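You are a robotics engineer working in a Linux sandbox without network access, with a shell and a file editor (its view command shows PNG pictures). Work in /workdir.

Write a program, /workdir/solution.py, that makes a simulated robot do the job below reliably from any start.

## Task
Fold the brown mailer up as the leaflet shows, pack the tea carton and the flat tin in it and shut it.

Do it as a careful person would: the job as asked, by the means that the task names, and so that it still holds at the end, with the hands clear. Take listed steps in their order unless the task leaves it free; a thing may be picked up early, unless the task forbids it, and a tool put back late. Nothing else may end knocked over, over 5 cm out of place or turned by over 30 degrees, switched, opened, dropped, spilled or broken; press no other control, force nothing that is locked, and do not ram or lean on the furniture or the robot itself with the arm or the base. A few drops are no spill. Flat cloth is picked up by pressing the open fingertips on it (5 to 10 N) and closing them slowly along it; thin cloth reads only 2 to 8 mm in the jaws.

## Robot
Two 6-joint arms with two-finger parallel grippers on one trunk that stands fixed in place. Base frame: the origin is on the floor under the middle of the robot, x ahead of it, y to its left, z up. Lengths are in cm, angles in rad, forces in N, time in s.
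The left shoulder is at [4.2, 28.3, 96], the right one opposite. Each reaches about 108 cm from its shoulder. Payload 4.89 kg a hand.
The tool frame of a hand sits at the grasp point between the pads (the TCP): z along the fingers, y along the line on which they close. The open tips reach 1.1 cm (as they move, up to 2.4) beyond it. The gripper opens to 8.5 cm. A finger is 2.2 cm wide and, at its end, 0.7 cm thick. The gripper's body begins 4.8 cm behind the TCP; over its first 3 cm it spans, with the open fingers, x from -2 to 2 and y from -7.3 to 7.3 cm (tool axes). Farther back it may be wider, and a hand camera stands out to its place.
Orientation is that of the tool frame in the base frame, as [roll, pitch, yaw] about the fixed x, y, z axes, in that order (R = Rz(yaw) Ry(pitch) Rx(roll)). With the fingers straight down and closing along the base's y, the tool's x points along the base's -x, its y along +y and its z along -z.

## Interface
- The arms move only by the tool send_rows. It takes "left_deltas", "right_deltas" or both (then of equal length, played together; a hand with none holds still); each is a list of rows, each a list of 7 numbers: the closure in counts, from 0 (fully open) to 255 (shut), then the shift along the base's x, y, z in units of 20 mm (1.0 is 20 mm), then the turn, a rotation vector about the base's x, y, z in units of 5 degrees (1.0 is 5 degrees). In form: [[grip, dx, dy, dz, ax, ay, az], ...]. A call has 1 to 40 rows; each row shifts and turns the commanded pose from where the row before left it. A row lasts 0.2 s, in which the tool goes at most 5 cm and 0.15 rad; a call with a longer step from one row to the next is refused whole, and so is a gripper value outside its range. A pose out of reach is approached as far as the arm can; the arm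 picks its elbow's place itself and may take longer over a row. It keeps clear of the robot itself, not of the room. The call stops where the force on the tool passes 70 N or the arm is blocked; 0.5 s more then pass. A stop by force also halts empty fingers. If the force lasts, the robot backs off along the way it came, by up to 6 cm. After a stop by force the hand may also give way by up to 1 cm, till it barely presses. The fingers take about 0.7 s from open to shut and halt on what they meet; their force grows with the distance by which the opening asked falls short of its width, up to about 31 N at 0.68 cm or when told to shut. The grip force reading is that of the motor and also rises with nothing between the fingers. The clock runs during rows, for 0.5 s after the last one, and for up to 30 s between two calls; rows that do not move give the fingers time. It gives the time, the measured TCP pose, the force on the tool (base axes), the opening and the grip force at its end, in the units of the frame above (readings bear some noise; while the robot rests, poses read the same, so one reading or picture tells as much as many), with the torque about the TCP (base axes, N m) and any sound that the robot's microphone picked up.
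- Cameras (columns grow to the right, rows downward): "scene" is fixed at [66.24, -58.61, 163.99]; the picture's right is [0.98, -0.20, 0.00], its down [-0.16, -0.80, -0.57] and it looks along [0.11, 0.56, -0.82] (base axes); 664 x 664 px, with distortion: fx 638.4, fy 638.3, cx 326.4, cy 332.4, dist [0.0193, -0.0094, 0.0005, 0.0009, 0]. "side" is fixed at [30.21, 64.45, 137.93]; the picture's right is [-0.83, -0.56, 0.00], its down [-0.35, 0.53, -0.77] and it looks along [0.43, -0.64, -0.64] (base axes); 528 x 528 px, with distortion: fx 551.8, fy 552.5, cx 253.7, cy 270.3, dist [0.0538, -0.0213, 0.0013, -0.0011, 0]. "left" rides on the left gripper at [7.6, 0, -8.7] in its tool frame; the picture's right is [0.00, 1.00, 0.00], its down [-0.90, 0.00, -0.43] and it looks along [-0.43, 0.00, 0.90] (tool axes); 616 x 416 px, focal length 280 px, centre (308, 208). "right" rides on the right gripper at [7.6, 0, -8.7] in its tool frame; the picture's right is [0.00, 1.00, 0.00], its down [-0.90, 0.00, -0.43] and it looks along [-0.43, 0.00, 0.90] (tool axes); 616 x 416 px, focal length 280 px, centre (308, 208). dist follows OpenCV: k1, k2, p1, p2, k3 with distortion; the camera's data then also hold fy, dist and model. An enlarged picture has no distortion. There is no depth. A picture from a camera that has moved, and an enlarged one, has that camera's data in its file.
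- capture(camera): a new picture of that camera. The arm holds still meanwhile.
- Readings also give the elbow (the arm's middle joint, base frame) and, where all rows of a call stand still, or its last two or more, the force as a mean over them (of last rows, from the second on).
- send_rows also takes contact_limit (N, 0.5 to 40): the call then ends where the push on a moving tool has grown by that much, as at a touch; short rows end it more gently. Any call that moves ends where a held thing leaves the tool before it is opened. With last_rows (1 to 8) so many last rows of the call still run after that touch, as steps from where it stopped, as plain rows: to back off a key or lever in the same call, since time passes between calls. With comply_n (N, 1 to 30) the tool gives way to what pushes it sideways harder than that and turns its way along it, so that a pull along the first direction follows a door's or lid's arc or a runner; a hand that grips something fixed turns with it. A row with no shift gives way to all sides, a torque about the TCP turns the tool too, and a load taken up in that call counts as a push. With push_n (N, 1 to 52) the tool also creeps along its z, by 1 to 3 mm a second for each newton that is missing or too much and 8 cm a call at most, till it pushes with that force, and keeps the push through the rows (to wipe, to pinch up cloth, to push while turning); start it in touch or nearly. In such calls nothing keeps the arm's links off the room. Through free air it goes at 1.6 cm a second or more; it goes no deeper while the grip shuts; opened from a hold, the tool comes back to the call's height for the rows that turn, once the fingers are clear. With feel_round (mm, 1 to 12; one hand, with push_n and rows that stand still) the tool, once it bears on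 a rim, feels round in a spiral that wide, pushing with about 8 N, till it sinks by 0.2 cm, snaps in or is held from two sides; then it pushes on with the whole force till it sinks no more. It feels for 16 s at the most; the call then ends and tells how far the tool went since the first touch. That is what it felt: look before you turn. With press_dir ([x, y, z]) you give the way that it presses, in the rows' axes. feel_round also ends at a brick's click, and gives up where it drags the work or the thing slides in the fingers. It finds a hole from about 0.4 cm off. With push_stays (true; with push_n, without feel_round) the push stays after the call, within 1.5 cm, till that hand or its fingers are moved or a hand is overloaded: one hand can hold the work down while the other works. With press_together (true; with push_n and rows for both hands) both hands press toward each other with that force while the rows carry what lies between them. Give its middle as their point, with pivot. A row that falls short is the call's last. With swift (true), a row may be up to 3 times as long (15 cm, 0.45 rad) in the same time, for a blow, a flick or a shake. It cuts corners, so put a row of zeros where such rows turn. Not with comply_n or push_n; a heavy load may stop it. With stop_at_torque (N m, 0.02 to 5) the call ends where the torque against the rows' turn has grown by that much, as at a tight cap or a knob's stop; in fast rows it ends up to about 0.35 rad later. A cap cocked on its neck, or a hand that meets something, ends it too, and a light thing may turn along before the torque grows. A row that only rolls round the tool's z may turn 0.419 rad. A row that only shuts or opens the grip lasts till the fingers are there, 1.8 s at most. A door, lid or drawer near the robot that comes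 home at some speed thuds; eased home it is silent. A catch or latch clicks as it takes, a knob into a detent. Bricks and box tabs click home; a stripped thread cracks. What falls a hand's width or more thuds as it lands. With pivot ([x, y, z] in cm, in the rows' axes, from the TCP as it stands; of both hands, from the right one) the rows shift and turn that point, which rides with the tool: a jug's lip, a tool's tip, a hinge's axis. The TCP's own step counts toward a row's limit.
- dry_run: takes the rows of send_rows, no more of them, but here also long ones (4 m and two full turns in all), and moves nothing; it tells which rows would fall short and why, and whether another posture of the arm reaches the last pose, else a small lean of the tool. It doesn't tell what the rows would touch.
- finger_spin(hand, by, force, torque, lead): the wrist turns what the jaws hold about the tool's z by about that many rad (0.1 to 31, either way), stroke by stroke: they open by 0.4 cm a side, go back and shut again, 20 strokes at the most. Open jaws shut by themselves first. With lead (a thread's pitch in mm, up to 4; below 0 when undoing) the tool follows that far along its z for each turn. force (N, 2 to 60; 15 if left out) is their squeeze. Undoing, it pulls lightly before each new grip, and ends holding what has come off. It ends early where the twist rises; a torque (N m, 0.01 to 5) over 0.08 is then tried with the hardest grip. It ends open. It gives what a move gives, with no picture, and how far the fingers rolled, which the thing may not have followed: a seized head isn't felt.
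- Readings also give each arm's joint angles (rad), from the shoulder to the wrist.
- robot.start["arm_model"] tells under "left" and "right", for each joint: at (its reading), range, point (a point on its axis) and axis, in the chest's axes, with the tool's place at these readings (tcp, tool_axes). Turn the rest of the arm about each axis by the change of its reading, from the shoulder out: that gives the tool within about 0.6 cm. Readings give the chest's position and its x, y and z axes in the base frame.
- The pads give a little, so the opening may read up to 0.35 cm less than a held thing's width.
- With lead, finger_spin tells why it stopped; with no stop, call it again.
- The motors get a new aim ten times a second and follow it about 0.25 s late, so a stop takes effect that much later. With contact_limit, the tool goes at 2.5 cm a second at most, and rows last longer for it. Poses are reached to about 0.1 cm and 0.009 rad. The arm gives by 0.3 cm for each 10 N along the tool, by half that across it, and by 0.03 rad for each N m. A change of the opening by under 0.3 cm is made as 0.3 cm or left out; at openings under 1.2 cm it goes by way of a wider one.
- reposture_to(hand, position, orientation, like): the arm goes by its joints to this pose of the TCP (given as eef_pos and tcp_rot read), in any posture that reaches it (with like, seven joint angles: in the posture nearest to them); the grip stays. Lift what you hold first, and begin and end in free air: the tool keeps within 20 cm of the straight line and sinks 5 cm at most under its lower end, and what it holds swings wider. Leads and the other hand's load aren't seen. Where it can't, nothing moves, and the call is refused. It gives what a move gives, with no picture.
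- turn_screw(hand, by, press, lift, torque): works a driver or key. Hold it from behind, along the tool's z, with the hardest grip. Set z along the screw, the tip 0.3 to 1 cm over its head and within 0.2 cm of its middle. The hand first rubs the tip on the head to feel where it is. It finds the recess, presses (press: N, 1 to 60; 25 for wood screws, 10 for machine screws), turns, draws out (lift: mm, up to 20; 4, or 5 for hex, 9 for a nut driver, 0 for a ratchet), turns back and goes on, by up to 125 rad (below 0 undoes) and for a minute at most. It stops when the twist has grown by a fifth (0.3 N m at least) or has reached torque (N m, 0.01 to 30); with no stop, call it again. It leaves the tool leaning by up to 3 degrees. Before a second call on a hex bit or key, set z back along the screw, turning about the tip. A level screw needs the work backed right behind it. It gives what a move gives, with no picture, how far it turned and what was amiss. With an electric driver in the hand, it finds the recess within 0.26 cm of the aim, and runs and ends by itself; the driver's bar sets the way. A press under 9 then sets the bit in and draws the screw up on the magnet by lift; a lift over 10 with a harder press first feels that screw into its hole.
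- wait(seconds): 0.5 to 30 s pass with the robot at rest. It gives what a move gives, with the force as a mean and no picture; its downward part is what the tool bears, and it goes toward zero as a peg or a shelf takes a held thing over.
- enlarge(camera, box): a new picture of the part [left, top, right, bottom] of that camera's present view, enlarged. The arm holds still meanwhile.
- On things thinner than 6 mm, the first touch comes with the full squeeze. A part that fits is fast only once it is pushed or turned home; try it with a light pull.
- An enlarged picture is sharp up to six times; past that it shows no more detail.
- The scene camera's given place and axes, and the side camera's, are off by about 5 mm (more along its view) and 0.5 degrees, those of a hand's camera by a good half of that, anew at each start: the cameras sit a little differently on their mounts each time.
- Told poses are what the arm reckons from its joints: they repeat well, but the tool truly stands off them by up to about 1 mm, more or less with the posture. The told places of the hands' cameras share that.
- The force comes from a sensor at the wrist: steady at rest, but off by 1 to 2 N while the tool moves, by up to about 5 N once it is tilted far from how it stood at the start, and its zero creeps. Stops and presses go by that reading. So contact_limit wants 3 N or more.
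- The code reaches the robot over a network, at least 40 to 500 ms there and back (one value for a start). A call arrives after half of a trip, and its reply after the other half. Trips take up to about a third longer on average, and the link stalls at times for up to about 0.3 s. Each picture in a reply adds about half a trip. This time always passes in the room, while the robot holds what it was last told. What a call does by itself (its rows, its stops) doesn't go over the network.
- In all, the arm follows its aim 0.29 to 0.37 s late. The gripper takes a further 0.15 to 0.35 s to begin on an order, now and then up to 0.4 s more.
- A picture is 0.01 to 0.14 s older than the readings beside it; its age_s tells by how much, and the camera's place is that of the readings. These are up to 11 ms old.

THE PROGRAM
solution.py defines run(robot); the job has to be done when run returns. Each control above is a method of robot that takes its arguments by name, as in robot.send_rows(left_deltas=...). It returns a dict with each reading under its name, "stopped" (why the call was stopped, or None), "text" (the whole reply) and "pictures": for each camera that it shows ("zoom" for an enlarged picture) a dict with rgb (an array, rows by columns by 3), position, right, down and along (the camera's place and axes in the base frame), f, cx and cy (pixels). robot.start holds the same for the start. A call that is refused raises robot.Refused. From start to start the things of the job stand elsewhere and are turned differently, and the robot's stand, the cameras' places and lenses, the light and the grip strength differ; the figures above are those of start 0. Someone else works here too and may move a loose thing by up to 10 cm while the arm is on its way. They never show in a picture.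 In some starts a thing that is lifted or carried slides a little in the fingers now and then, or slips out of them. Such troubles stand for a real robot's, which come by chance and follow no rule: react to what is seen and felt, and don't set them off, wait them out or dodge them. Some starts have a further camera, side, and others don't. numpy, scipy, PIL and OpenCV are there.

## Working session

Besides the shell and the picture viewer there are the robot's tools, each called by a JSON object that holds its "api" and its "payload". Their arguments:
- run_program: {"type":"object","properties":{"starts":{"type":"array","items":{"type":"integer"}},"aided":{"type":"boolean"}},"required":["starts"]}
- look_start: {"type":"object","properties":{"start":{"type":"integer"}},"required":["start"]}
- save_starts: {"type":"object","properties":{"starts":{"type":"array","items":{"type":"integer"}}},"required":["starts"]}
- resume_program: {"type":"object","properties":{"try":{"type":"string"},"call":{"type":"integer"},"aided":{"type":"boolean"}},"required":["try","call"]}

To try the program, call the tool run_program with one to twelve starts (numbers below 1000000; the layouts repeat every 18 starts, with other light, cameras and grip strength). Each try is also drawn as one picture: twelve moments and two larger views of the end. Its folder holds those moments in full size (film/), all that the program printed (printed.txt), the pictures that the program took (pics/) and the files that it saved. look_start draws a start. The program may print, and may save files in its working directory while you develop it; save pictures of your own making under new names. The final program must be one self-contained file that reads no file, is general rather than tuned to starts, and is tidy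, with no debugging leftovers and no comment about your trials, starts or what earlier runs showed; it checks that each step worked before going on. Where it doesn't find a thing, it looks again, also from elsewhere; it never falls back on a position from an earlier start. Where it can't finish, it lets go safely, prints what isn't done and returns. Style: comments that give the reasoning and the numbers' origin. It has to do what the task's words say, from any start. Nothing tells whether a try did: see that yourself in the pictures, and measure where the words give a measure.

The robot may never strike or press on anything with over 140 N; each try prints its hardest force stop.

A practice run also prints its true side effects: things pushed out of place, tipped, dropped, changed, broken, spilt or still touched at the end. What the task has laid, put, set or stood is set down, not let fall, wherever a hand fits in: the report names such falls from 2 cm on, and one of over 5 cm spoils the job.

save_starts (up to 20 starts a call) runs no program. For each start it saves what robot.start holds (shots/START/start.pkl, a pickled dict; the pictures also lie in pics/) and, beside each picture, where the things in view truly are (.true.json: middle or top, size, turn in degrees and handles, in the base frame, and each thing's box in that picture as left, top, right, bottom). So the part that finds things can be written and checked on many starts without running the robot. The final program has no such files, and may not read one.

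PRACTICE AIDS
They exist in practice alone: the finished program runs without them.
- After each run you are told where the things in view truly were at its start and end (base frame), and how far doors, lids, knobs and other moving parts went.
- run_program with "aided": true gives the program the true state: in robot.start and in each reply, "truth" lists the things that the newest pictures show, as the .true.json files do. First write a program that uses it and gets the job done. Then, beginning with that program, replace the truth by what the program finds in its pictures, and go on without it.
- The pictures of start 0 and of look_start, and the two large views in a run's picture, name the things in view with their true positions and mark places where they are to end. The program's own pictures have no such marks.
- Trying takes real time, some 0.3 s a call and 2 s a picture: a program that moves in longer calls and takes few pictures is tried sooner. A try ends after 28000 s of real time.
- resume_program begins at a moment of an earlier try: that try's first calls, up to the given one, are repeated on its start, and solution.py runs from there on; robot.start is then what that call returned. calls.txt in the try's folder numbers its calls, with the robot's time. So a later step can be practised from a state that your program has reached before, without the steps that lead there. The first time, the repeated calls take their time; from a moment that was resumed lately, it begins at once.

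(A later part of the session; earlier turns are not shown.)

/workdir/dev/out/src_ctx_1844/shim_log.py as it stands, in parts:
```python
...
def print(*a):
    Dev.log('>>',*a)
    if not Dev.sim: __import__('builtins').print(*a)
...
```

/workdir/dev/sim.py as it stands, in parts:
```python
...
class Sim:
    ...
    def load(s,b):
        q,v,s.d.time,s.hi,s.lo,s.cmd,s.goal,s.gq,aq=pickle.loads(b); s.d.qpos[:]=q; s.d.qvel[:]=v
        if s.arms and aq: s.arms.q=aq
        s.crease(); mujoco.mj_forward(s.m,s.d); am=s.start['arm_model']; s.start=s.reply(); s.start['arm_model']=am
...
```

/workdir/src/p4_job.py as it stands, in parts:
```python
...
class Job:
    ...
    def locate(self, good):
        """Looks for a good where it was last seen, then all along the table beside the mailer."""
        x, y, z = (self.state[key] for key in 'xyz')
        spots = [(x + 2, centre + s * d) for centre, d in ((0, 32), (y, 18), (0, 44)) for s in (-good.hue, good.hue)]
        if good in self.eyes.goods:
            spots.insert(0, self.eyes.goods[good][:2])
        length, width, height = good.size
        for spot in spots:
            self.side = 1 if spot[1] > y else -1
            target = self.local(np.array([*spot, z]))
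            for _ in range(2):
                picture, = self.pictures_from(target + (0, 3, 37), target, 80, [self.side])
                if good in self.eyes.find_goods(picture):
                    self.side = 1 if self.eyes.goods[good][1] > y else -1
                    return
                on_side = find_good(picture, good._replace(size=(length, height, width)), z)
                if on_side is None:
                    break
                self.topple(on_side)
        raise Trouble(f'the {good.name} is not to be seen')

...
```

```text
truly, parts that move: brown mailer right inner wall turns from 90 (shut) to 0 (open) degrees: 0 at the start, 0 to 99.2 on the way, 87.2 at the end; brown mailer right back ear turns from 90 (shut) to 0 (open) degrees: 0 at the start, -33.7 to 150 on the way, 89.5 at the end; brown mailer right wall top turns from 90 (shut) to 0 (open) degrees: 0 at the start, -0.5 to 99.1 on the way, 92.2 at the end; brown mailer right lid wing turns from 90 (shut) to 0 (open) degrees: 0 at the start, 0 to 157 on the way, 89 at the end; brown mailer right outer wall turns from 90 (shut) to 0 (open) degrees: -0 at the start, -1 to 90.2 on the way, 89.6 at the end; brown mailer left inner wall turns from 90 (shut) to 0 (open) degrees: 0 at the start, 0 to 109.7 on the way, 90.8 at the end; brown mailer left wall top turns from 90 (shut) to 0 (open) degrees: 0 at the start, -0.5 to 98.7 on the way, 88.5 at the end; brown mailer right front ear turns from 90 (shut) to 0 (open) degrees: -0 at the start, -36.3 to 146.3 on the way, 89.5 at the end
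The mailer is folded, packed and shut.

start 8403: the program ran to its end; ended at 829 s after 374 calls; force stops 0; side effects: none; picture: runs/041_start8403/film.png
truly, at the start (base frame, cm): brown mailer middle [60.3, -3.0, 74.1], turned -99.0 degrees; tea carton middle [66.2, 34.7, 75.0], turned -158.0 degrees; brown mailer inside top [60.7, -3.1, 74.3], turned -99.0 degrees; flat tin middle [62.1, -36.2, 74.9], turned 176.0 degrees; brown mailer right inner wall middle [57.2, -21.9, 74.1], turned to 0.0 degrees (shut 90.0, open 0.0); brown mailer right wall top middle [57.8, -18.6, 74.1], turned to 0.0 degrees (shut 90.0, open 0.0); brown mailer right outer wall middle [58.3, -15.1, 74.1], turned to -0.0 degrees (shut 90.0, open 0.0); brown mailer right back ear middle [66.9, -15.4, 74.1], turned to 0.0 degrees (shut 90.0, open 0.0); brown mailer left inner wall middle [63.3, 15.9, 74.1], turned to 0.0 degrees (shut 90.0, open 0.0); brown mailer right front ear middle [50.0, -12.7, 74.1], turned to -0.0 degrees (shut 90.0, open 0.0); brown mailer left wall top middle [62.8, 12.5, 74.1], turned to 0.0 degrees (shut 90.0, open 0.0); brown mailer right lid wing middle [75.7, -15.9, 74.1], turned to 0.0 degrees (shut 90.0, open 0.0); brown mailer left outer wall middle [62.2, 9.1, 74.1], turned to -0.0 degrees (shut 90.0, open 0.0); brown mailer left back ear middle [70.5, 6.7, 74.1], turned to 0.0 degrees (shut 90.0, open 0.0); brown mailer left front ear middle [53.6, 9.4, 74.1], turned to -0.0 degrees (shut 90.0, open 0.0); brown mailer back wall middle [68.9, -4.4, 74.1], turned to -0.0 degrees (shut 90.0, open 0.0)
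truly, at the end (base frame, cm): brown mailer middle [60.7, -0.1, 74.1], turned -91.0 degrees; tea carton middle [61.1, 0.7, 75.3], turned 90.0 degrees; brown mailer inside top [61.1, -0.1, 74.3], turned -91.0 degrees; flat tin middle [61.3, 0.2, 77.2], turned 179.0 degrees; brown mailer right wall top middle [60.6, -8.9, 80.5], turned to 90.0 degrees (shut 90.0, open 0.0); brown mailer left wall top middle [60.9, 8.7, 80.5], turned to 87.2 degrees (shut 90.0, open 0.0); brown mailer right outer wall middle [60.6, -9.2, 77.3], turned to 89.6 degrees (shut 90.0, open 0.0); brown mailer left outer wall middle [60.9, 9.0, 77.3], turned to 89.6 degrees (shut 90.0, open 0.0); brown mailer right front ear middle [57.5, -8.8, 77.2], turned to 89.5 degrees (shut 90.0, open 0.0); brown mailer right lid wing middle [60.7, -8.0, 77.9], turned to 90.2 degrees (shut 90.0, open 0.0); brown mailer right inner wall middle [60.6, -8.5, 77.4], turned to 89.3 degrees (shut 90.0, open 0.0); brown mailer right back ear middle [63.6, -8.9, 77.1], turned to 89.5 degrees (shut 90.0, open 0.0); brown mailer left front ear middle [57.7, 8.7, 77.2], turned to 89.5 degrees (shut 90.0, open 0.0); brown mailer left inner wall middle [60.9, 8.3, 77.4], turned to 92.1 degrees (shut 90.0, open 0.0); brown mailer left lid wing middle [61.0, 7.8, 77.9], turned to 91.2 degrees (shut 90.0, open 0.0); brown mailer left back ear middle [63.9, 8.6, 77.1], turned to 89.5 degrees (shut 90.0, open 0.0)
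truly, parts that move: brown mailer right inner wall turns from 90 (shut) to 0 (open) degrees: 0 at the start, 0 to 107.3 on the way, 89.3 at the end; brown mailer right wall top turns from 90 (shut) to 0 (open) degrees: 0 at the start, -0.5 to 99.4 on the way, 90 at the end; brown mailer right outer wall turns from 90 (shut) to 0 (open) degrees: -0 at the start, -0 to 90.4 on the way, 89.6 at the end; brown mailer right back ear turns from 90 (shut) to 0 (open) degrees: 0 at the start, -32.5 to 149 on the way, 89.5 at the end; brown mailer left inner wall turns from 90 (shut) to 0 (open) degrees: 0 at the start, 0 to 108.8 on the way, 92.1 at the end; brown mailer right front ear turns from 90 (shut) to 0 (open) degrees: -0 at the start, -36.4 to 146.7 on the way, 89.5 at the end; brown mailer left wall top turns from 90 (shut) to 0 (open) degrees: 0 at the start, -0.4 to 99.2 on the way, 87.2 at the end; brown mailer right lid wing turns from 90 (shut) to 0 (open) degrees: 0 at the start, 0 to 159.1 on the way, 90.2 at the end
lay_tea: the jaws are empty
lay_tea: the jaws do not get down beside the tea carton
The mailer is folded, packed and shut.

start 8504: the program ran to its end; ended at 725 s after 334 calls; force stops 0; side effects: none; picture: runs/041_start8504/film.png
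truly, at the start (base frame, cm): brown mailer middle [59.3, -0.6, 74.1], turned -69.0 degrees; tea carton middle [58.1, 31.5, 75.0], turned -64.0 degrees; brown mailer inside top [59.7, -0.5, 74.3], turned -69.0 degrees; flat tin middle [62.0, -36.5, 74.9], turned 155.0 degrees; brown mailer right inner wall middle [66.3, -18.4, 74.1], turned to 0.0 degrees (shut 90.0, open 0.0); brown mailer right wall top middle [65.0, -15.3, 74.1], turned to 0.0 degrees (shut 90.0, open 0.0); brown mailer right outer wall middle [63.8, -12.0, 74.1], turned to -0.0 degrees (shut 90.0, open 0.0); brown mailer right front ear middle [55.4, -14.2, 74.1], turned to -0.0 degrees (shut 90.0, open 0.0); brown mailer left inner wall middle [52.3, 17.2, 74.1], turned to 0.0 degrees (shut 90.0, open 0.0); brown mailer right back ear middle [71.3, -7.9, 74.1], turned to 0.0 degrees (shut 90.0, open 0.0); brown mailer left wall top middle [53.5, 14.0, 74.1], turned to 0.0 degrees (shut 90.0, open 0.0); brown mailer left outer wall middle [54.8, 10.8, 74.1], turned to -0.0 degrees (shut 90.0, open 0.0); brown mailer left back ear middle [63.2, 12.9, 74.1], turned to 0.0 degrees (shut 90.0, open 0.0); brown mailer left front ear middle [47.2, 6.7, 74.1], turned to -0.0 degrees (shut 90.0, open 0.0); brown mailer front wall middle [51.2, -3.8, 74.1], turned to 0.0 degrees (shut 90.0, open 0.0); brown mailer right lid wing middle [79.1, -3.9, 74.1], turned to 0.0 degrees (shut 90.0, open 0.0)
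truly, at the end (base frame, cm): brown mailer middle [55.5, -2.0, 74.1], turned -89.0 degrees; tea carton middle [55.8, -1.1, 75.3], turned -88.0 degrees; brown mailer inside top [55.9, -2.0, 74.3], turned -89.0 degrees; flat tin middle [56.1, -1.6, 77.2], turned -180.0 degrees; brown mailer right wall top middle [55.6, -10.8, 80.5], turned to 88.6 degrees (shut 90.0, open 0.0); brown mailer right outer wall middle [55.6, -11.1, 77.3], turned to 89.6 degrees (shut 90.0, open 0.0); brown mailer right back ear middle [58.6, -10.7, 77.1], turned to 89.5 degrees (shut 90.0, open 0.0); brown mailer right lid wing middle [55.7, -9.9, 77.9], turned to 90.4 degrees (shut 90.0, open 0.0); brown mailer right inner wall middle [55.5, -10.4, 77.4], turned to 90.7 degrees (shut 90.0, open 0.0); brown mailer right front ear middle [52.4, -10.8, 77.2], turned to 89.5 degrees (shut 90.0, open 0.0); brown mailer left wall top middle [55.4, 6.8, 80.5], turned to 90.1 degrees (shut 90.0, open 0.0); brown mailer left outer wall middle [55.4, 7.1, 77.3], turned to 89.6 degrees (shut 90.0, open 0.0); brown mailer left back ear middle [58.4, 6.8, 77.1], turned to 89.5 degrees (shut 90.0, open 0.0); brown mailer left lid wing middle [55.5, 6.0, 77.9], turned to 89.1 degrees (shut 90.0, open 0.0); brown mailer left inner wall middle [55.4, 6.4, 77.4], turned to 89.2 degrees (shut 90.0, open 0.0); brown mailer left front ear middle [52.2, 6.7, 77.2], turned to 89.5 degrees (shut 90.0, open 0.0)
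truly, parts that move: brown mailer right inner wall turns from 90 (shut) to 0 (open) degrees: 0 at the start, 0 to 108.9 on the way, 90.7 at the end; brown mailer right wall top turns from 90 (shut) to 0 (open) degrees: 0 at the start, -0.5 to 98.5 on the way, 88.6 at the end; brown mailer right outer wall turns from 90 (shut) to 0 (open) degrees: -0 at the start, -0 to 90.3 on the way, 89.6 at the end; brown mailer right front ear turns from 90 (shut) to 0 (open) degrees: -0 at the start, -37.2 to 144.5 on the way, 89.5 at the end; brown mailer left inner wall turns from 90 (shut) to 0 (open) degrees: 0 at the start, 0 to 108 on the way, 89.2 at the end; brown mailer right back ear turns from 90 (shut) to 0 (open) degrees: 0 at the start, -28.6 to 150.7 on the way, 89.5 at the end; brown mailer left wall top turns from 90 (shut) to 0 (open) degrees: 0 at the start, -0.5 to 98.3 on the way, 90.1 at the end; brown mailer left outer wall turns from 90 (shut) to 0 (open) degrees: -0 at the start, -0.2 to 90.4 on the way, 89.6 at the end
lay_tin: the jaws do not get down beside the flat tin
The mailer is folded, packed and shut.

start 8605: the program ran to its end; ended at 703 s after 311 calls; force stops 0; side effects: none; picture: runs/041_start8605/film.png
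truly, at the start (base frame, cm): brown mailer middle [55.7, 5.4, 74.1], turned -104.0 degrees; tea carton middle [60.5, 34.9, 75.0], turned 41.0 degrees; brown mailer inside top [56.0, 5.3, 74.3], turned -104.0 degrees; flat tin middle [60.0, -30.8, 74.9], turned 139.0 degrees; brown mailer right lid wing middle [69.9, -8.8, 74.1], turned to 0.0 degrees (shut 90.0, open 0.0); brown mailer right back ear middle [61.2, -7.6, 74.1], turned to 0.0 degrees (shut 90.0, open 0.0); brown mailer right inner wall middle [51.0, -13.2, 74.1], turned to 0.0 degrees (shut 90.0, open 0.0); brown mailer right wall top middle [51.8, -9.9, 74.1], turned to 0.0 degrees (shut 90.0, open 0.0); brown mailer right outer wall middle [52.7, -6.5, 74.1], turned to -0.0 degrees (shut 90.0, open 0.0); brown mailer lid middle [72.4, 1.2, 74.1], turned to -0.0 degrees (shut 90.0, open 0.0); brown mailer left inner wall middle [60.3, 24.0, 74.1], turned to 0.0 degrees (shut 90.0, open 0.0); brown mailer back wall middle [64.1, 3.2, 74.1], turned to -0.0 degrees (shut 90.0, open 0.0); brown mailer left wall top middle [59.5, 20.6, 74.1], turned to 0.0 degrees (shut 90.0, open 0.0); brown mailer tuck flap middle [80.3, -0.8, 74.1], turned to -0.0 degrees (shut 90.0, open 0.0); brown mailer left outer wall middle [58.6, 17.2, 74.1], turned to -0.0 degrees (shut 90.0, open 0.0); brown mailer left back ear middle [66.7, 14.1, 74.1], turned to 0.0 degrees (shut 90.0, open 0.0)
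truly, at the end (base frame, cm): brown mailer middle [53.2, 0.6, 74.1], turned -92.0 degrees; tea carton middle [53.8, 1.3, 75.3], turned 89.0 degrees; brown mailer inside top [53.6, 0.6, 74.3], turned -92.0 degrees; flat tin middle [53.7, 0.7, 77.2], turned 178.0 degrees; brown mailer left wall top middle [53.6, 9.4, 80.5], turned to 89.6 degrees (shut 90.0, open 0.0); brown mailer right wall top middle [52.9, -8.2, 80.4], turned to 90.5 degrees (shut 90.0, open 0.0); brown mailer left outer wall middle [53.6, 9.7, 77.3], turned to 89.6 degrees (shut 90.0, open 0.0); brown mailer left back ear middle [56.6, 9.2, 77.1], turned to 89.5 degrees (shut 90.0, open 0.0); brown mailer left lid wing middle [53.7, 8.5, 77.9], turned to 90.4 degrees (shut 90.0, open 0.0); brown mailer left inner wall middle [53.6, 9.0, 77.4], turned to 89.8 degrees (shut 90.0, open 0.0); brown mailer left front ear middle [50.4, 9.5, 77.2], turned to 89.5 degrees (shut 90.0, open 0.0); brown mailer right outer wall middle [52.9, -8.5, 77.3], turned to 89.6 degrees (shut 90.0, open 0.0); brown mailer right back ear middle [55.9, -8.3, 77.1], turned to 89.5 degrees (shut 90.0, open 0.0); brown mailer right inner wall middle [52.9, -7.8, 77.3], turned to 88.8 degrees (shut 90.0, open 0.0); brown mailer right lid wing middle [53.0, -7.3, 77.9], turned to 91.2 degrees (shut 90.0, open 0.0); brown mailer right front ear middle [49.8, -8.0, 77.2], turned to 89.5 degrees (shut 90.0, open 0.0)
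truly, parts that move: brown mailer right lid wing turns from 90 (shut) to 0 (open) degrees: 0 at the start, 0 to 157.9 on the way, 91.2 at the end; brown mailer right back ear turns from 90 (shut) to 0 (open) degrees: 0 at the start, -33 to 144.2 on the way, 89.5 at the end; brown mailer right inner wall turns from 90 (shut) to 0 (open) degrees: 0 at the start, 0 to 106.8 on the way, 88.8 at the end; brown mailer right wall top turns from 90 (shut) to 0 (open) degrees: 0 at the start, -0.5 to 99 on the way, 90.5 at the end; brown mailer right outer wall turns from 90 (shut) to 0 (open) degrees: -0 at the start, -0.3 to 90.3 on the way, 89.6 at the end; brown mailer lid turns from 90 (shut) to 0 (open) degrees: -0 at the start, -5.8 to 91.4 on the way, 91.4 at the end; brown mailer left inner wall turns from 90 (shut) to 0 (open) degrees: 0 at the start, 0 to 105.5 on the way, 89.8 at the end; brown mailer back wall turns from 90 (shut) to 0 (open) degrees: -0 at the start, -0 to 149.4 on the way, 91.1 at the end
The mailer is folded, packed and shut.

start 8706: the program ran to its end; ended at 741 s after 310 calls; force stops 0; side effects: none; picture: runs/041_start8706/film.png
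truly, at the start (base frame, cm): brown mailer middle [34.8, 2.5, 74.1], turned -75.0 degrees; tea carton middle [39.2, 34.6, 75.0], turned -67.0 degrees; brown mailer inside top [35.2, 2.6, 74.3], turned -75.0 degrees; flat tin middle [36.4, -29.6, 74.9], turned -66.0 degrees; mailer leaflet middle [75.4, 1.7, 87.3], turned -81.0 degrees; green t-shirt middle [56.7, 60.2, 77.7], its own corners (two of the hem, then the upper outer ends) [[55.7, 51.9, 74.2], [53.9, 60.9, 74.2], [66.8, 61.9, 74.1], [49.2, 54.5, 74.1]], the middle of its top edge [63.6, 69.0, 74.7], 17% lying open; brown mailer right lid wing middle [54.1, -3.1, 74.1], turned to 0.0 degrees (shut 90.0, open 0.0); brown mailer right back ear middle [45.9, -6.2, 74.1], turned to 0.0 degrees (shut 90.0, open 0.0); brown mailer right inner wall middle [39.7, -16.1, 74.1], turned to 0.0 degrees (shut 90.0, open 0.0); brown mailer right wall top middle [38.8, -12.7, 74.1], turned to 0.0 degrees (shut 90.0, open 0.0); brown mailer right outer wall middle [37.9, -9.4, 74.1], turned to -0.0 degrees (shut 90.0, open 0.0); brown mailer left lid wing middle [48.9, 16.8, 74.1], turned to 0.0 degrees (shut 90.0, open 0.0); brown mailer lid middle [51.5, 6.9, 74.1], turned to -0.0 degrees (shut 90.0, open 0.0); brown mailer tuck flap middle [59.4, 9.0, 74.1], turned to -0.0 degrees (shut 90.0, open 0.0); brown mailer back wall middle [43.2, 4.7, 74.1], turned to -0.0 degrees (shut 90.0, open 0.0)
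truly, at the end (base frame, cm): brown mailer middle [45.0, 1.6, 74.1], turned -89.0 degrees; tea carton middle [44.7, 2.3, 75.3], turned -87.0 degrees; brown mailer inside top [45.4, 1.7, 74.3], turned -89.0 degrees; flat tin middle [45.9, 1.8, 77.2], turned -179.0 degrees; brown mailer left wall top middle [44.8, 10.4, 80.4], turned to 90.7 degrees (shut 90.0, open 0.0); brown mailer left outer wall middle [44.8, 10.7, 77.3], turned to 89.6 degrees (shut 90.0, open 0.0); brown mailer left back ear middle [47.8, 10.5, 77.1], turned to 89.5 degrees (shut 90.0, open 0.0); brown mailer left lid wing middle [44.9, 9.5, 77.9], turned to 91.3 degrees (shut 90.0, open 0.0); brown mailer left inner wall middle [44.8, 10.0, 77.3], turned to 88.7 degrees (shut 90.0, open 0.0); brown mailer right wall top middle [45.2, -7.1, 80.5], turned to 89.8 degrees (shut 90.0, open 0.0); brown mailer left front ear middle [41.7, 10.3, 77.2], turned to 89.5 degrees (shut 90.0, open 0.0); brown mailer right outer wall middle [45.2, -7.5, 77.3], turned to 89.6 degrees (shut 90.0, open 0.0); brown mailer right back ear middle [48.2, -7.0, 77.1], turned to 89.5 degrees (shut 90.0, open 0.0); brown mailer right lid wing middle [45.3, -6.3, 77.9], turned to 89.6 degrees (shut 90.0, open 0.0); brown mailer right inner wall middle [45.2, -6.7, 77.4], turned to 89.5 degrees (shut 90.0, open 0.0); brown mailer right front ear middle [42.1, -7.2, 77.2], turned to 89.5 degrees (shut 90.0, open 0.0)
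truly, parts that move: brown mailer right lid wing turns from 90 (shut) to 0 (open) degrees: 0 at the start, 0 to 158.6 on the way, 89.6 at the end; brown mailer right back ear turns from 90 (shut) to 0 (open) degrees: 0 at the start, -34.5 to 155.2 on the way, 89.5 at the end; brown mailer right inner wall turns from 90 (shut) to 0 (open) degrees: 0 at the start, 0 to 109.8 on the way, 89.5 at the end; brown mailer right wall top turns from 90 (shut) to 0 (open) degrees: 0 at the start, -0.5 to 98.4 on the way, 89.8 at the end; brown mailer right outer wall turns from 90 (shut) to 0 (open) degrees: -0 at the start, -0 to 90.2 on the way, 89.6 at the end; brown mailer left lid wing turns from 90 (shut) to 0 (open) degrees: 0 at the start, 0 to 157.4 on the way, 91.3 at the end; brown mailer lid turns from 90 (shut) to 0 (open) degrees: -0 at the start, -1.7 to 91.3 on the way, 91.3 at the end; brown mailer tuck flap turns from 90 (shut) to 0 (open) degrees: -0 at the start, -0 to 110.5 on the way, 88.3 at the end
The mailer is folded, packed and shut.

start 8807: the program ran to its end; ended at 673 s after 312 calls; force stops 0; side effects: none; picture: runs/041_start8807/film.png
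truly, at the start (base frame, cm): brown mailer middle [37.6, -1.0, 74.1], turned -62.0 degrees; tea carton middle [37.8, 32.9, 75.0], turned 33.0 degrees; brown mailer inside top [38.0, -0.8, 74.3], turned -62.0 degrees; flat tin middle [42.1, -40.8, 74.9], turned 17.0 degrees; brown mailer left lid wing middle [47.9, 16.3, 74.1], turned to 0.0 degrees (shut 90.0, open 0.0); brown mailer tuck flap middle [60.0, 11.2, 74.1], turned to -0.0 degrees (shut 90.0, open 0.0); brown mailer lid middle [52.8, 7.3, 74.1], turned to -0.0 degrees (shut 90.0, open 0.0); brown mailer left back ear middle [39.8, 13.0, 74.1], turned to 0.0 degrees (shut 90.0, open 0.0); brown mailer back wall middle [45.3, 3.2, 74.1], turned to -0.0 degrees (shut 90.0, open 0.0); brown mailer right lid wing middle [57.7, -1.7, 74.1], turned to 0.0 degrees (shut 90.0, open 0.0); mailer leaflet middle [79.1, 1.3, 87.3], turned -84.0 degrees; brown mailer right inner wall middle [46.8, -17.8, 74.1], turned to 0.0 degrees (shut 90.0, open 0.0); brown mailer right back ear middle [50.5, -6.7, 74.1], turned to 0.0 degrees (shut 90.0, open 0.0); brown mailer right wall top middle [45.1, -14.8, 74.1], turned to 0.0 degrees (shut 90.0, open 0.0); brown mailer left outer wall middle [31.8, 9.8, 74.1], turned to -0.0 degrees (shut 90.0, open 0.0); brown mailer left wall top middle [30.1, 12.9, 74.1], turned to 0.0 degrees (shut 90.0, open 0.0)
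truly, at the end (base frame, cm): brown mailer middle [46.7, -0.1, 74.1], turned -89.0 degrees; tea carton middle [46.9, 0.9, 75.3], turned 93.0 degrees; brown mailer inside top [47.1, -0.1, 74.3], turned -89.0 degrees; flat tin middle [47.2, -0.1, 77.2], turned 2.0 degrees; brown mailer right wall top middle [46.9, -8.8, 80.5], turned to 90.3 degrees (shut 90.0, open 0.0); brown mailer left wall top middle [46.5, 8.7, 80.5], turned to 90.4 degrees (shut 90.0, open 0.0); green t-shirt middle [61.7, 50.2, 77.7], its own corners (two of the hem, then the upper outer ends) [[60.7, 41.9, 74.2], [58.9, 50.9, 74.2], [71.8, 51.9, 74.1], [54.2, 44.5, 74.1]], the middle of its top edge [68.6, 59.0, 74.7], 17% lying open; brown mailer right outer wall middle [46.9, -9.2, 77.3], turned to 89.6 degrees (shut 90.0, open 0.0); brown mailer right back ear middle [49.9, -8.7, 77.1], turned to 89.5 degrees (shut 90.0, open 0.0); brown mailer left outer wall middle [46.4, 9.0, 77.3], turned to 89.6 degrees (shut 90.0, open 0.0); brown mailer left back ear middle [49.5, 8.8, 77.1], turned to 89.5 degrees (shut 90.0, open 0.0); brown mailer right inner wall middle [46.9, -8.4, 77.3], turned to 89.0 degrees (shut 90.0, open 0.0); brown mailer right lid wing middle [47.0, -7.9, 77.9], turned to 92.0 degrees (shut 90.0, open 0.0); brown mailer left lid wing middle [46.6, 7.9, 77.9], turned to 89.7 degrees (shut 90.0, open 0.0); brown mailer left inner wall middle [46.5, 8.3, 77.3], turned to 88.9 degrees (shut 90.0, open 0.0); brown mailer right front ear middle [43.8, -8.9, 77.2], turned to 89.5 degrees (shut 90.0, open 0.0)
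truly, parts that move: brown mailer left lid wing turns from 90 (shut) to 0 (open) degrees: 0 at the start, 0 to 156.6 on the way, 89.7 at the end; brown mailer tuck flap turns from 90 (shut) to 0 (open) degrees: -0 at the start, -0 to 108.8 on the way, 88.2 at the end; brown mailer lid turns from 90 (shut) to 0 (open) degrees: -0 at the start, -4 to 91.4 on the way, 91.4 at the end; brown mailer left back ear turns from 90 (shut) to 0 (open) degrees: 0 at the start, -40.6 to 147.4 on the way, 89.5 at the end; brown mailer back wall turns from 90 (shut) to 0 (open) degrees: -0 at the start, -0 to 151.3 on the way, 91.1 at the end; brown mailer right lid wing turns from 90 (shut) to 0 (open) degrees: 0 at the start, 0 to 161.3 on the way, 92 at the end; brown mailer right inner wall turns from 90 (shut) to 0 (open) degrees: 0 at the start, 0 to 110.1 on the way, 89 at the end; brown mailer right back ear turns from 90 (shut) to 0 (open) degrees: 0 at the start, -40.6 to 150.2 on the way, 89.5 at the end
The mailer is folded, packed and shut.

start 8908: the program ran to its end; ended at 55 s after 28 calls; force stops 0; side effects: none; picture: runs/041_start8908/film.png
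truly, at the start (base frame, cm): brown mailer middle [35.0, -14.7, 74.1], turned -117.0 degrees; tea carton middle [36.0, 18.4, 75.0], turned -174.0 degrees; brown mailer inside top [35.4, -14.9, 74.3], turned -117.0 degrees; flat tin middle [36.7, -38.4, 74.9], turned -74.0 degrees; brown mailer right lid wing middle [45.8, -31.6, 74.1], turned to 0.0 degrees (shut 90.0, open 0.0); brown mailer right back ear middle [37.6, -28.5, 74.1], turned to 0.0 degrees (shut 90.0, open 0.0); brown mailer tuck flap middle [57.7, -26.1, 74.1], turned to -0.0 degrees (shut 90.0, open 0.0); brown mailer lid middle [50.4, -22.5, 74.1], turned to -0.0 degrees (shut 90.0, open 0.0); brown mailer back wall middle [42.8, -18.6, 74.1], turned to -0.0 degrees (shut 90.0, open 0.0); mailer leaflet middle [75.2, -10.9, 87.3], turned -91.0 degrees; brown mailer right wall top middle [27.9, -28.7, 74.1], turned to 0.0 degrees (shut 90.0, open 0.0); brown mailer right inner wall middle [26.4, -31.8, 74.1], turned to 0.0 degrees (shut 90.0, open 0.0); brown mailer right outer wall middle [29.5, -25.6, 74.1], turned to -0.0 degrees (shut 90.0, open 0.0); brown mailer left inner wall middle [43.6, 2.4, 74.1], turned to 0.0 degrees (shut 90.0, open 0.0); brown mailer left back ear middle [47.7, -8.5, 74.1], turned to 0.0 degrees (shut 90.0, open 0.0); brown mailer left wall top middle [42.1, -0.6, 74.1], turned to 0.0 degrees (shut 90.0, open 0.0)
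truly, at the end (base frame, cm): brown mailer middle [35.0, -14.7, 74.1], turned -117.0 degrees; tea carton middle [36.0, 18.4, 75.0], turned -174.0 degrees; brown mailer inside top [35.4, -14.9, 74.3], turned -117.0 degrees; flat tin middle [36.7, -38.4, 74.9], turned -74.0 degrees; brown mailer right lid wing middle [45.8, -31.6, 74.1], turned to 0.0 degrees (shut 90.0, open 0.0); brown mailer lid middle [50.4, -22.5, 74.1], turned to 0.0 degrees (shut 90.0, open 0.0); brown mailer right back ear middle [37.6, -28.5, 74.1], turned to -0.0 degrees (shut 90.0, open 0.0); brown mailer tuck flap middle [57.7, -26.1, 74.1], turned to 0.0 degrees (shut 90.0, open 0.0); green t-shirt middle [56.7, 45.3, 77.7], its own corners (two of the hem, then the upper outer ends) [[55.7, 36.9, 74.2], [53.9, 46.0, 74.2], [66.8, 46.9, 74.1], [49.2, 39.5, 74.1]], the middle of its top edge [63.6, 54.1, 74.7], 17% lying open; brown mailer back wall middle [42.8, -18.6, 74.1], turned to -0.0 degrees (shut 90.0, open 0.0); brown mailer left lid wing middle [55.1, -13.3, 74.1], turned to 0.0 degrees (shut 90.0, open 0.0); brown mailer right outer wall middle [29.5, -25.6, 74.1], turned to -0.0 degrees (shut 90.0, open 0.0); brown mailer right wall top middle [27.9, -28.7, 74.1], turned to 0.0 degrees (shut 90.0, open 0.0); brown mailer right inner wall middle [26.4, -31.8, 74.1], turned to 0.0 degrees (shut 90.0, open 0.0); brown mailer left back ear middle [47.7, -8.5, 74.1], turned to 0.0 degrees (shut 90.0, open 0.0); brown mailer right front ear middle [22.3, -20.8, 74.2], turned to -0.0 degrees (shut 90.0, open 0.0)
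truly, parts that move: brown mailer right lid wing turns from 90 (shut) to 0 (open) degrees: 0 at the start, 0 to 0 on the way, 0 at the end; brown mailer right back ear turns from 90 (shut) to 0 (open) degrees: 0 at the start, 0 to 0 on the way, -0 at the end; brown mailer tuck flap turns from 90 (shut) to 0 (open) degrees: -0 at the start, -0 to -0 on the way, 0 at the end; brown mailer lid turns from 90 (shut) to 0 (open) degrees: -0 at the start, -0 to -0 on the way, 0 at the end; brown mailer back wall turns from 90 (shut) to 0 (open) degrees: -0 at the start, -0 to -0 on the way, -0 at the end; brown mailer right wall top turns from 90 (shut) to 0 (open) degrees: 0 at the start, 0 to 0 on the way, 0 at the end; brown mailer right inner wall turns from 90 (shut) to 0 (open) degrees: 0 at the start, 0 to 0 on the way, 0 at the end; brown mailer right outer wall turns from 90 (shut) to 0 (open) degrees: -0 at the start, -0 to -0 on the way, -0 at the end
Giving up: the tea carton is not to be seen. Not done: find the things, raise the front and back walls, turn the ears in, roll and lock the side walls, pack the tea carton, pack the flat tin, shut the lid

start 9009: the program ran to its end; ended at 836 s after 317 calls; force stops 0; side effects: none; picture: runs/041_start9009/film.png
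truly, at the start (base frame, cm): brown mailer middle [34.8, -1.6, 74.1], turned -58.0 degrees; tea carton middle [34.4, 35.1, 75.0], turned -79.0 degrees; brown mailer inside top [35.1, -1.4, 74.3], turned -58.0 degrees; flat tin middle [37.5, -28.0, 74.9], turned 96.0 degrees; mailer leaflet middle [74.2, 9.0, 87.3], turned -87.0 degrees; brown mailer right inner wall middle [44.8, -17.9, 74.1], turned to 0.0 degrees (shut 90.0, open 0.0); green t-shirt middle [56.7, 60.2, 77.7], its own corners (two of the hem, then the upper outer ends) [[55.7, 51.9, 74.2], [53.9, 60.9, 74.2], [66.8, 61.9, 74.1], [49.2, 54.5, 74.1]], the middle of its top edge [63.6, 69.0, 74.7], 17% lying open; brown mailer right wall top middle [43.0, -15.0, 74.1], turned to 0.0 degrees (shut 90.0, open 0.0); brown mailer tuck flap middle [56.4, 11.7, 74.1], turned to -0.0 degrees (shut 90.0, open 0.0); brown mailer right back ear middle [47.9, -6.7, 74.1], turned to 0.0 degrees (shut 90.0, open 0.0); brown mailer right outer wall middle [41.2, -12.1, 74.1], turned to -0.0 degrees (shut 90.0, open 0.0); brown mailer right lid wing middle [54.9, -1.3, 74.1], turned to 0.0 degrees (shut 90.0, open 0.0); brown mailer left lid wing middle [44.0, 16.2, 74.1], turned to 0.0 degrees (shut 90.0, open 0.0); brown mailer right front ear middle [33.4, -15.7, 74.1], turned to -0.0 degrees (shut 90.0, open 0.0); brown mailer lid middle [49.4, 7.4, 74.1], turned to -0.0 degrees (shut 90.0, open 0.0); brown mailer back wall middle [42.2, 3.0, 74.1], turned to -0.0 degrees (shut 90.0, open 0.0)
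truly, at the end (base frame, cm): brown mailer middle [44.1, 2.8, 74.1], turned -89.0 degrees; tea carton middle [44.2, 3.2, 75.3], turned 93.0 degrees; brown mailer inside top [44.5, 2.8, 74.3], turned -89.0 degrees; flat tin middle [44.7, 2.9, 77.2], turned 1.0 degrees; brown mailer left wall top middle [43.9, 11.5, 80.4], turned to 92.2 degrees (shut 90.0, open 0.0); brown mailer left outer wall middle [43.9, 11.9, 77.3], turned to 89.6 degrees (shut 90.0, open 0.0); brown mailer left back ear middle [46.9, 11.6, 77.1], turned to 89.5 degrees (shut 90.0, open 0.0); brown mailer left lid wing middle [44.0, 10.6, 77.9], turned to 92.4 degrees (shut 90.0, open 0.0); brown mailer left inner wall middle [43.9, 11.2, 77.3], turned to 87.1 degrees (shut 90.0, open 0.0); brown mailer left front ear middle [40.8, 11.5, 77.2], turned to 89.5 degrees (shut 90.0, open 0.0); brown mailer right wall top middle [44.2, -6.0, 80.4], turned to 91.9 degrees (shut 90.0, open 0.0); brown mailer right outer wall middle [44.2, -6.3, 77.3], turned to 89.6 degrees (shut 90.0, open 0.0); brown mailer right back ear middle [47.2, -5.9, 77.1], turned to 89.5 degrees (shut 90.0, open 0.0); brown mailer right inner wall middle [44.2, -5.6, 77.3], turned to 87.5 degrees (shut 90.0, open 0.0); brown mailer right lid wing middle [44.3, -5.0, 77.9], turned to 94.2 degrees (shut 90.0, open 0.0); brown mailer right front ear middle [41.1, -6.0, 77.2], turned to 89.5 degrees (shut 90.0, open 0.0)
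truly, parts that move: brown mailer right inner wall turns from 90 (shut) to 0 (open) degrees: 0 at the start, 0 to 99.3 on the way, 87.5 at the end; brown mailer right wall top turns from 90 (shut) to 0 (open) degrees: 0 at the start, -0.5 to 99.1 on the way, 91.9 at the end; brown mailer tuck flap turns from 90 (shut) to 0 (open) degrees: -0 at the start, -0 to 109.1 on the way, 88.3 at the end; brown mailer right back ear turns from 90 (shut) to 0 (open) degrees: 0 at the start, -31.8 to 147.6 on the way, 89.5 at the end; brown mailer right outer wall turns from 90 (shut) to 0 (open) degrees: -0 at the start, -0 to 90.4 on the way, 89.6 at the end; brown mailer right lid wing turns from 90 (shut) to 0 (open) degrees: 0 at the start, 0 to 164.1 on the way, 94.2 at the end; brown mailer left lid wing turns from 90 (shut) to 0 (open) degrees: 0 at the start, 0 to 159.2 on the way, 92.4 at the end; brown mailer right front ear turns from 90 (shut) to 0 (open) degrees: -0 at the start, -38.2 to 143.9 on the way, 89.5 at the end
The mailer is folded, packed and shut.

start 9110: the program ran to its end; ended at 771 s after 311 calls; force stops 0; side effects: none; picture: runs/041_start9110/film.png
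truly, at the start (base frame, cm): brown mailer middle [38.3, -9.5, 74.1], turned -130.0 degrees; tea carton middle [42.1, 27.8, 75.0], turned 133.0 degrees; brown mailer inside top [38.6, -9.8, 74.3], turned -130.0 degrees; flat tin middle [36.6, -34.6, 74.9], turned -169.0 degrees; brown mailer left inner wall middle [50.6, 5.2, 74.1], turned to 0.0 degrees (shut 90.0, open 0.0); brown mailer left wall top middle [48.4, 2.5, 74.1], turned to 0.0 degrees (shut 90.0, open 0.0); brown mailer left outer wall middle [46.2, -0.1, 74.1], turned to -0.0 degrees (shut 90.0, open 0.0); brown mailer left front ear middle [38.9, 4.5, 74.1], turned to -0.0 degrees (shut 90.0, open 0.0); brown mailer left back ear middle [52.0, -6.5, 74.1], turned to 0.0 degrees (shut 90.0, open 0.0); mailer leaflet middle [79.3, -3.9, 87.3], turned -93.0 degrees; brown mailer left lid wing middle [58.1, -12.7, 74.1], turned to 0.0 degrees (shut 90.0, open 0.0); brown mailer tuck flap middle [57.8, -25.9, 74.1], turned to -0.0 degrees (shut 90.0, open 0.0); brown mailer front wall middle [31.6, -4.0, 74.1], turned to 0.0 degrees (shut 90.0, open 0.0); brown mailer back wall middle [45.0, -15.1, 74.1], turned to -0.0 degrees (shut 90.0, open 0.0); brown mailer right lid wing middle [44.9, -28.5, 74.1], turned to 0.0 degrees (shut 90.0, open 0.0); brown mailer lid middle [51.5, -20.6, 74.1], turned to -0.0 degrees (shut 90.0, open 0.0)
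truly, at the end (base frame, cm): brown mailer middle [47.3, -4.3, 74.1], turned -90.0 degrees; brown mailer inside top [47.7, -4.3, 74.3], turned -90.0 degrees; flat tin middle [47.8, -4.2, 77.2], turned -179.0 degrees; brown mailer right wall top middle [47.4, -13.1, 80.4], turned to 90.5 degrees (shut 90.0, open 0.0); brown mailer right outer wall middle [47.4, -13.4, 77.3], turned to 89.6 degrees (shut 90.0, open 0.0); brown mailer right back ear middle [50.4, -13.0, 77.1], turned to 89.5 degrees (shut 90.0, open 0.0); brown mailer right lid wing middle [47.5, -12.2, 77.9], turned to 92.1 degrees (shut 90.0, open 0.0); brown mailer right inner wall middle [47.4, -12.7, 77.3], turned to 88.9 degrees (shut 90.0, open 0.0); brown mailer right front ear middle [44.2, -13.1, 77.2], turned to 89.5 degrees (shut 90.0, open 0.0); brown mailer left wall top middle [47.2, 4.5, 80.5], turned to 88.5 degrees (shut 90.0, open 0.0); brown mailer lid middle [47.3, -4.3, 80.2], turned to 91.4 degrees (shut 90.0, open 0.0); green t-shirt middle [61.7, 55.3, 77.7], its own corners (two of the hem, then the upper outer ends) [[60.7, 46.9, 74.2], [58.9, 56.0, 74.2], [71.8, 56.9, 74.1], [54.2, 49.5, 74.1]], the middle of its top edge [68.6, 64.1, 74.7], 17% lying open; brown mailer left outer wall middle [47.2, 4.8, 77.3], turned to 89.6 degrees (shut 90.0, open 0.0); brown mailer left back ear middle [50.3, 4.5, 77.1], turned to 89.5 degrees (shut 90.0, open 0.0); brown mailer back wall middle [52.8, -4.3, 77.3], turned to 91.1 degrees (shut 90.0, open 0.0); brown mailer left inner wall middle [47.2, 4.1, 77.4], turned to 90.9 degrees (shut 90.0, open 0.0)
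truly, parts that move: brown mailer left inner wall turns from 90 (shut) to 0 (open) degrees: 0 at the start, 0 to 109.3 on the way, 90.9 at the end; brown mailer left wall top turns from 90 (shut) to 0 (open) degrees: 0 at the start, -0.5 to 99 on the way, 88.5 at the end; brown mailer left outer wall turns from 90 (shut) to 0 (open) degrees: -0 at the start, -0 to 90.4 on the way, 89.6 at the end; brown mailer left front ear turns from 90 (shut) to 0 (open) degrees: -0 at the start, -36 to 147.6 on the way, 89.5 at the end; brown mailer left back ear turns from 90 (shut) to 0 (open) degrees: 0 at the start, -40 to 149.6 on the way, 89.5 at the end; brown mailer left lid wing turns from 90 (shut) to 0 (open) degrees: 0 at the start, 0 to 156.1 on the way, 89.4 at the end; brown mailer tuck flap turns from 90 (shut) to 0 (open) degrees: -0 at the start, -0 to 110 on the way, 88.2 at the end; brown mailer front wall turns from 90 (shut) to 0 (open) degrees: 0 at the start, -2.6 to 150.4 on the way, 89.3 at the end
The mailer is folded, packed and shut.

start 9211: the program ran to its end; ended at 725 s after 316 calls; force stops 0; side effects: none; picture: runs/041_start9211/film.png
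truly, at the start (base frame, cm): brown mailer middle [37.8, -13.1, 74.1], turned -113.0 degrees; tea carton middle [37.0, 27.4, 75.0], turned -23.0 degrees; brown mailer inside top [38.1, -13.3, 74.3], turned -113.0 degrees; flat tin middle [43.2, -38.3, 74.9], turned 48.0 degrees; brown mailer right lid wing middle [49.7, -29.3, 74.1], turned to 0.0 degrees (shut 90.0, open 0.0); brown mailer tuck flap middle [61.2, -23.0, 74.1], turned to -0.0 degrees (shut 90.0, open 0.0); brown mailer lid middle [53.7, -19.8, 74.1], turned to -0.0 degrees (shut 90.0, open 0.0); brown mailer right back ear middle [41.3, -26.7, 74.1], turned to 0.0 degrees (shut 90.0, open 0.0); brown mailer left inner wall middle [45.2, 4.6, 74.1], turned to 0.0 degrees (shut 90.0, open 0.0); brown mailer left wall top middle [43.9, 1.4, 74.1], turned to 0.0 degrees (shut 90.0, open 0.0); brown mailer back wall middle [45.8, -16.5, 74.1], turned to -0.0 degrees (shut 90.0, open 0.0); brown mailer left back ear middle [50.0, -6.1, 74.1], turned to 0.0 degrees (shut 90.0, open 0.0); brown mailer left outer wall middle [42.5, -1.8, 74.1], turned to -0.0 degrees (shut 90.0, open 0.0); brown mailer left lid wing middle [57.7, -10.4, 74.1], turned to 0.0 degrees (shut 90.0, open 0.0); mailer leaflet middle [80.3, -4.9, 87.3], turned -94.0 degrees; brown mailer right wall top middle [31.6, -27.6, 74.1], turned to 0.0 degrees (shut 90.0, open 0.0)
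truly, at the end (base frame, cm): brown mailer middle [47.3, -5.3, 74.1], turned -89.0 degrees; tea carton middle [47.5, -4.3, 75.3], turned 92.0 degrees; brown mailer inside top [47.7, -5.3, 74.3], turned -89.0 degrees; flat tin middle [47.8, -5.0, 77.2], turned 1.0 degrees; brown mailer right wall top middle [47.3, -14.0, 80.5], turned to 88.9 degrees (shut 90.0, open 0.0); brown mailer right outer wall middle [47.3, -14.4, 77.3], turned to 89.6 degrees (shut 90.0, open 0.0); brown mailer right lid wing middle [47.5, -13.3, 77.9], turned to 89.1 degrees (shut 90.0, open 0.0); brown mailer right inner wall middle [47.3, -13.7, 77.4], turned to 90.4 degrees (shut 90.0, open 0.0); green t-shirt middle [61.7, 50.2, 77.7], its own corners (two of the hem, then the upper outer ends) [[60.7, 41.9, 74.2], [58.9, 50.9, 74.2], [71.8, 51.9, 74.1], [54.2, 44.5, 74.1]], the middle of its top edge [68.6, 59.0, 74.7], 17% lying open; brown mailer lid middle [47.3, -5.3, 80.2], turned to 91.4 degrees (shut 90.0, open 0.0); brown mailer back wall middle [52.7, -5.2, 77.3], turned to 91.1 degrees (shut 90.0, open 0.0); brown mailer left wall top middle [47.2, 3.5, 80.5], turned to 89.3 degrees (shut 90.0, open 0.0); brown mailer tuck flap middle [42.0, -5.3, 77.2], turned to 88.2 degrees (shut 90.0, open 0.0); brown mailer front wall middle [41.7, -5.3, 77.3], turned to 89.3 degrees (shut 90.0, open 0.0); brown mailer left outer wall middle [47.2, 3.8, 77.3], turned to 89.6 degrees (shut 90.0, open 0.0); brown mailer left back ear middle [50.2, 3.5, 77.1], turned to 89.5 degrees (shut 90.0, open 0.0)
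truly, parts that move: brown mailer right lid wing turns from 90 (shut) to 0 (open) degrees: 0 at the start, 0 to 157.8 on the way, 89.1 at the end; brown mailer tuck flap turns from 90 (shut) to 0 (open) degrees: -0 at the start, -0 to 113.1 on the way, 88.2 at the end; brown mailer lid turns from 90 (shut) to 0 (open) degrees: -0 at the start, -4.7 to 91.4 on the way, 91.4 at the end; brown mailer right back ear turns from 90 (shut) to 0 (open) degrees: 0 at the start, -32.8 to 150.5 on the way, 89.5 at the end; brown mailer left inner wall turns from 90 (shut) to 0 (open) degrees: 0 at the start, 0 to 109.8 on the way, 90 at the end; brown mailer left wall top turns from 90 (shut) to 0 (open) degrees: 0 at the start, -0.5 to 99.2 on the way, 89.3 at the end; brown mailer back wall turns from 90 (shut) to 0 (open) degrees: -0 at the start, -0 to 149.4 on the way, 91.1 at the end; brown mailer left back ear turns from 90 (shut) to 0 (open) degrees: 0 at the start, -32.8 to 150 on the way, 89.5 at the end
The mailer is folded, packed and shut.
```

```bash
cd /workdir && ls runs/041_start8908/pics | tr '\n' ' '; cat dev/packsheet.py; cat runs/041_start8908/calls.txt | tr '\n' ';'
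```

```text
000_left.json 000_left.png 000_right.json 000_right.png 000_scene.json 000_scene.png 000_side.json 000_side.png 002_left.json 002_left.png 003_right.json 003_right.png 010_left.json 010_left.png 011_right.json 011_right.png 014_left.json 014_left.png 015_right.json 015_right.png 018_left.json 018_left.png 020_right.json 020_right.png 023_left.json 023_left.png 025_right.json 025_right.png 028_left.json 028_left.png 030_right.json 030_right.png import cv2, numpy as np, sys, glob, os
def sheet(paths,out,cols=6,size=(308,208)):
    ims=[]
    for p in paths:
        im=cv2.resize(cv2.imread(p),size,interpolation=cv2.INTER_AREA); cv2.putText(im,p.split('/')[1].split('start')[1]+' '+p.split('/')[-1][:-4],(3,14),0,0.45,(0,255,255),1); ims.append(im)
    while len(ims)%cols: ims.append(np.zeros_like(ims[0]))
    cv2.imwrite(out,np.vstack([np.hstack(ims[i:i+cols]) for i in range(0,len(ims),cols)]))
if __name__=='__main__':
    paths=[]
    for a in sys.argv[2:]:
        run,lo,hi=a.split(':')
        ps=[p for p in sorted(glob.glob(f'runs/{run}/pics/*.png')) if int(lo)<=int(os.path.basename(p)[:3])<=int(hi)]
        paths+=ps
    print(len(paths)); sheet(paths,sys.argv[1])
1 3.4 s send_rows;2 3.7 s capture;3 4.2 s capture;4 10.9 s send_rows;5 14.8 s send_rows;6 17.0 s send_rows;7 19.5 s send_rows;8 19.8 s capture;9 20.3 s capture;10 24.2 s send_rows;11 24.5 s capture;12 25.0 s capture;13 31.1 s send_rows;14 31.4 s capture;15 34.7 s send_rows;16 35.0 s capture;17 37.6 s send_rows;18 37.9 s capture;19 39.2 s send_rows;20 39.5 s capture;21 42.7 s send_rows;22 42.9 s capture;23 44.7 s send_rows;24 45.0 s capture;25 48.1 s send_rows;26 50.1 s send_rows;27 53.1 s send_rows;28 55.0 s send_rows;
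```

```bash
cd /workdir && python - <<'E'
import cv2,numpy as np,json
ims=[]
for n in ('018_left','023_left','028_left','010_left'):
    im=cv2.imread(f'runs/041_start8908/pics/{n}.png'); j=json.load(open(f'runs/041_start8908/pics/{n}.json')); print(n,j.get('position'),j.get('along'),j.get('age_s')); ims.append(im)
cv2.imwrite('dev/out/t.png',np.vstack([np.hstack(ims[:2]),np.hstack(ims[2:])]))
E
```

```text
018_left [38.43, 34.83, 110.83] [-0.1105, -0.3256, -0.9391] 0.083
023_left [38.43, 6.04, 110.85] [-0.11, -0.3247, -0.9394] 0.081
028_left [38.42, 46.82, 110.9] [-0.11, -0.3256, -0.9391] 0.083
010_left [50.82, 8.05, 109.97] [-0.3858, -0.5906, -0.7089] 0.073
```

View /workdir/dev/out/t.png

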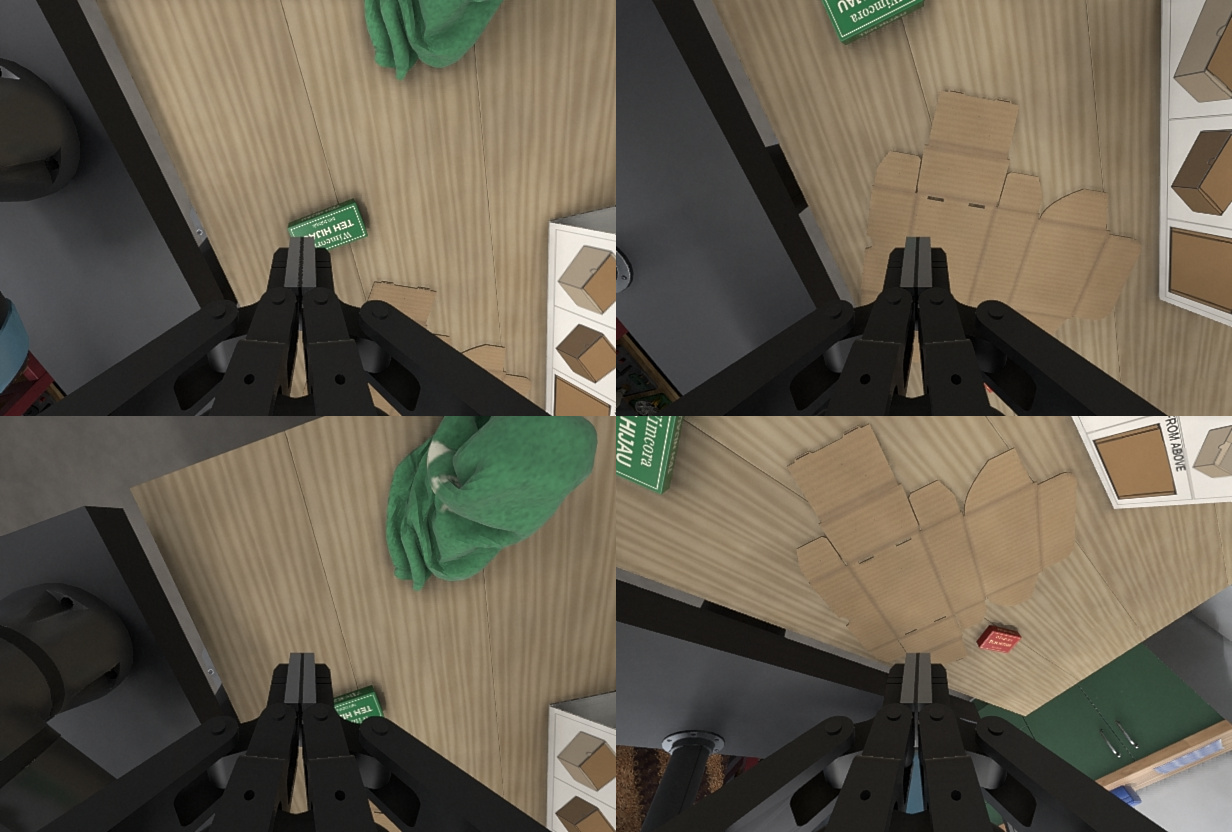

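```bash
cd /workdir && python - <<'E'
p='src/p4_job.py'; s=open(p).read()
old='''        spots = [(x + 2, centre + s * d) for centre, d in ((0, 32), (y, 18), (0, 44)) for s in (-good.hue, good.hue)]
'''
new='''        # A view takes in a good within 9 of its middle, so these overlap. None is over the upright lid.
        spots = [(x + 2, s * d) for s in (-good.hue, good.hue) for d in (32, 20, 44, 8, 26, 38, 14) if d - s * y > 13]
'''
assert old in s; s=s.replace(old,new); open(p,'w').write(s)
E
for r in 8403 8504; do ls runs/041_start$r/pics | grep png | tail -32 | tr '\n' ' '; echo; done
```

```text
264_left.png 267_left.png 280_left.png 282_left.png 284_left.png 287_left.png 294_left.png 303_left.png 305_left.png 307_left.png 309_left.png 312_left.png 319_left.png 322_left.png 337_left.png 339_left.png 341_left.png 344_right.png 347_right.png 350_right.png 357_right.png 364_right.png 366_right.png 368_right.png 380_right.png 382_right.png 395_left.png 397_left.png 406_left.png 408_left.png 423_left.png 425_left.png 
197_left.png 217_left.png 219_left.png 241_left.png 243_left.png 246_left.png 252_left.png 255_left.png 270_left.png 273_left.png 275_left.png 278_right.png 281_right.png 291_right.png 293_right.png 295_right.png 297_right.png 300_right.png 303_right.png 306_right.png 312_right.png 320_right.png 322_right.png 324_right.png 336_right.png 338_right.png 351_left.png 353_left.png 362_left.png 364_left.png 379_left.png 381_left.png 
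```

```bash
cd /workdir && python dev/packsheet.py dev/out/t.png 041_start8403:258:350 041_start8504:278:324
```

```text
34
```

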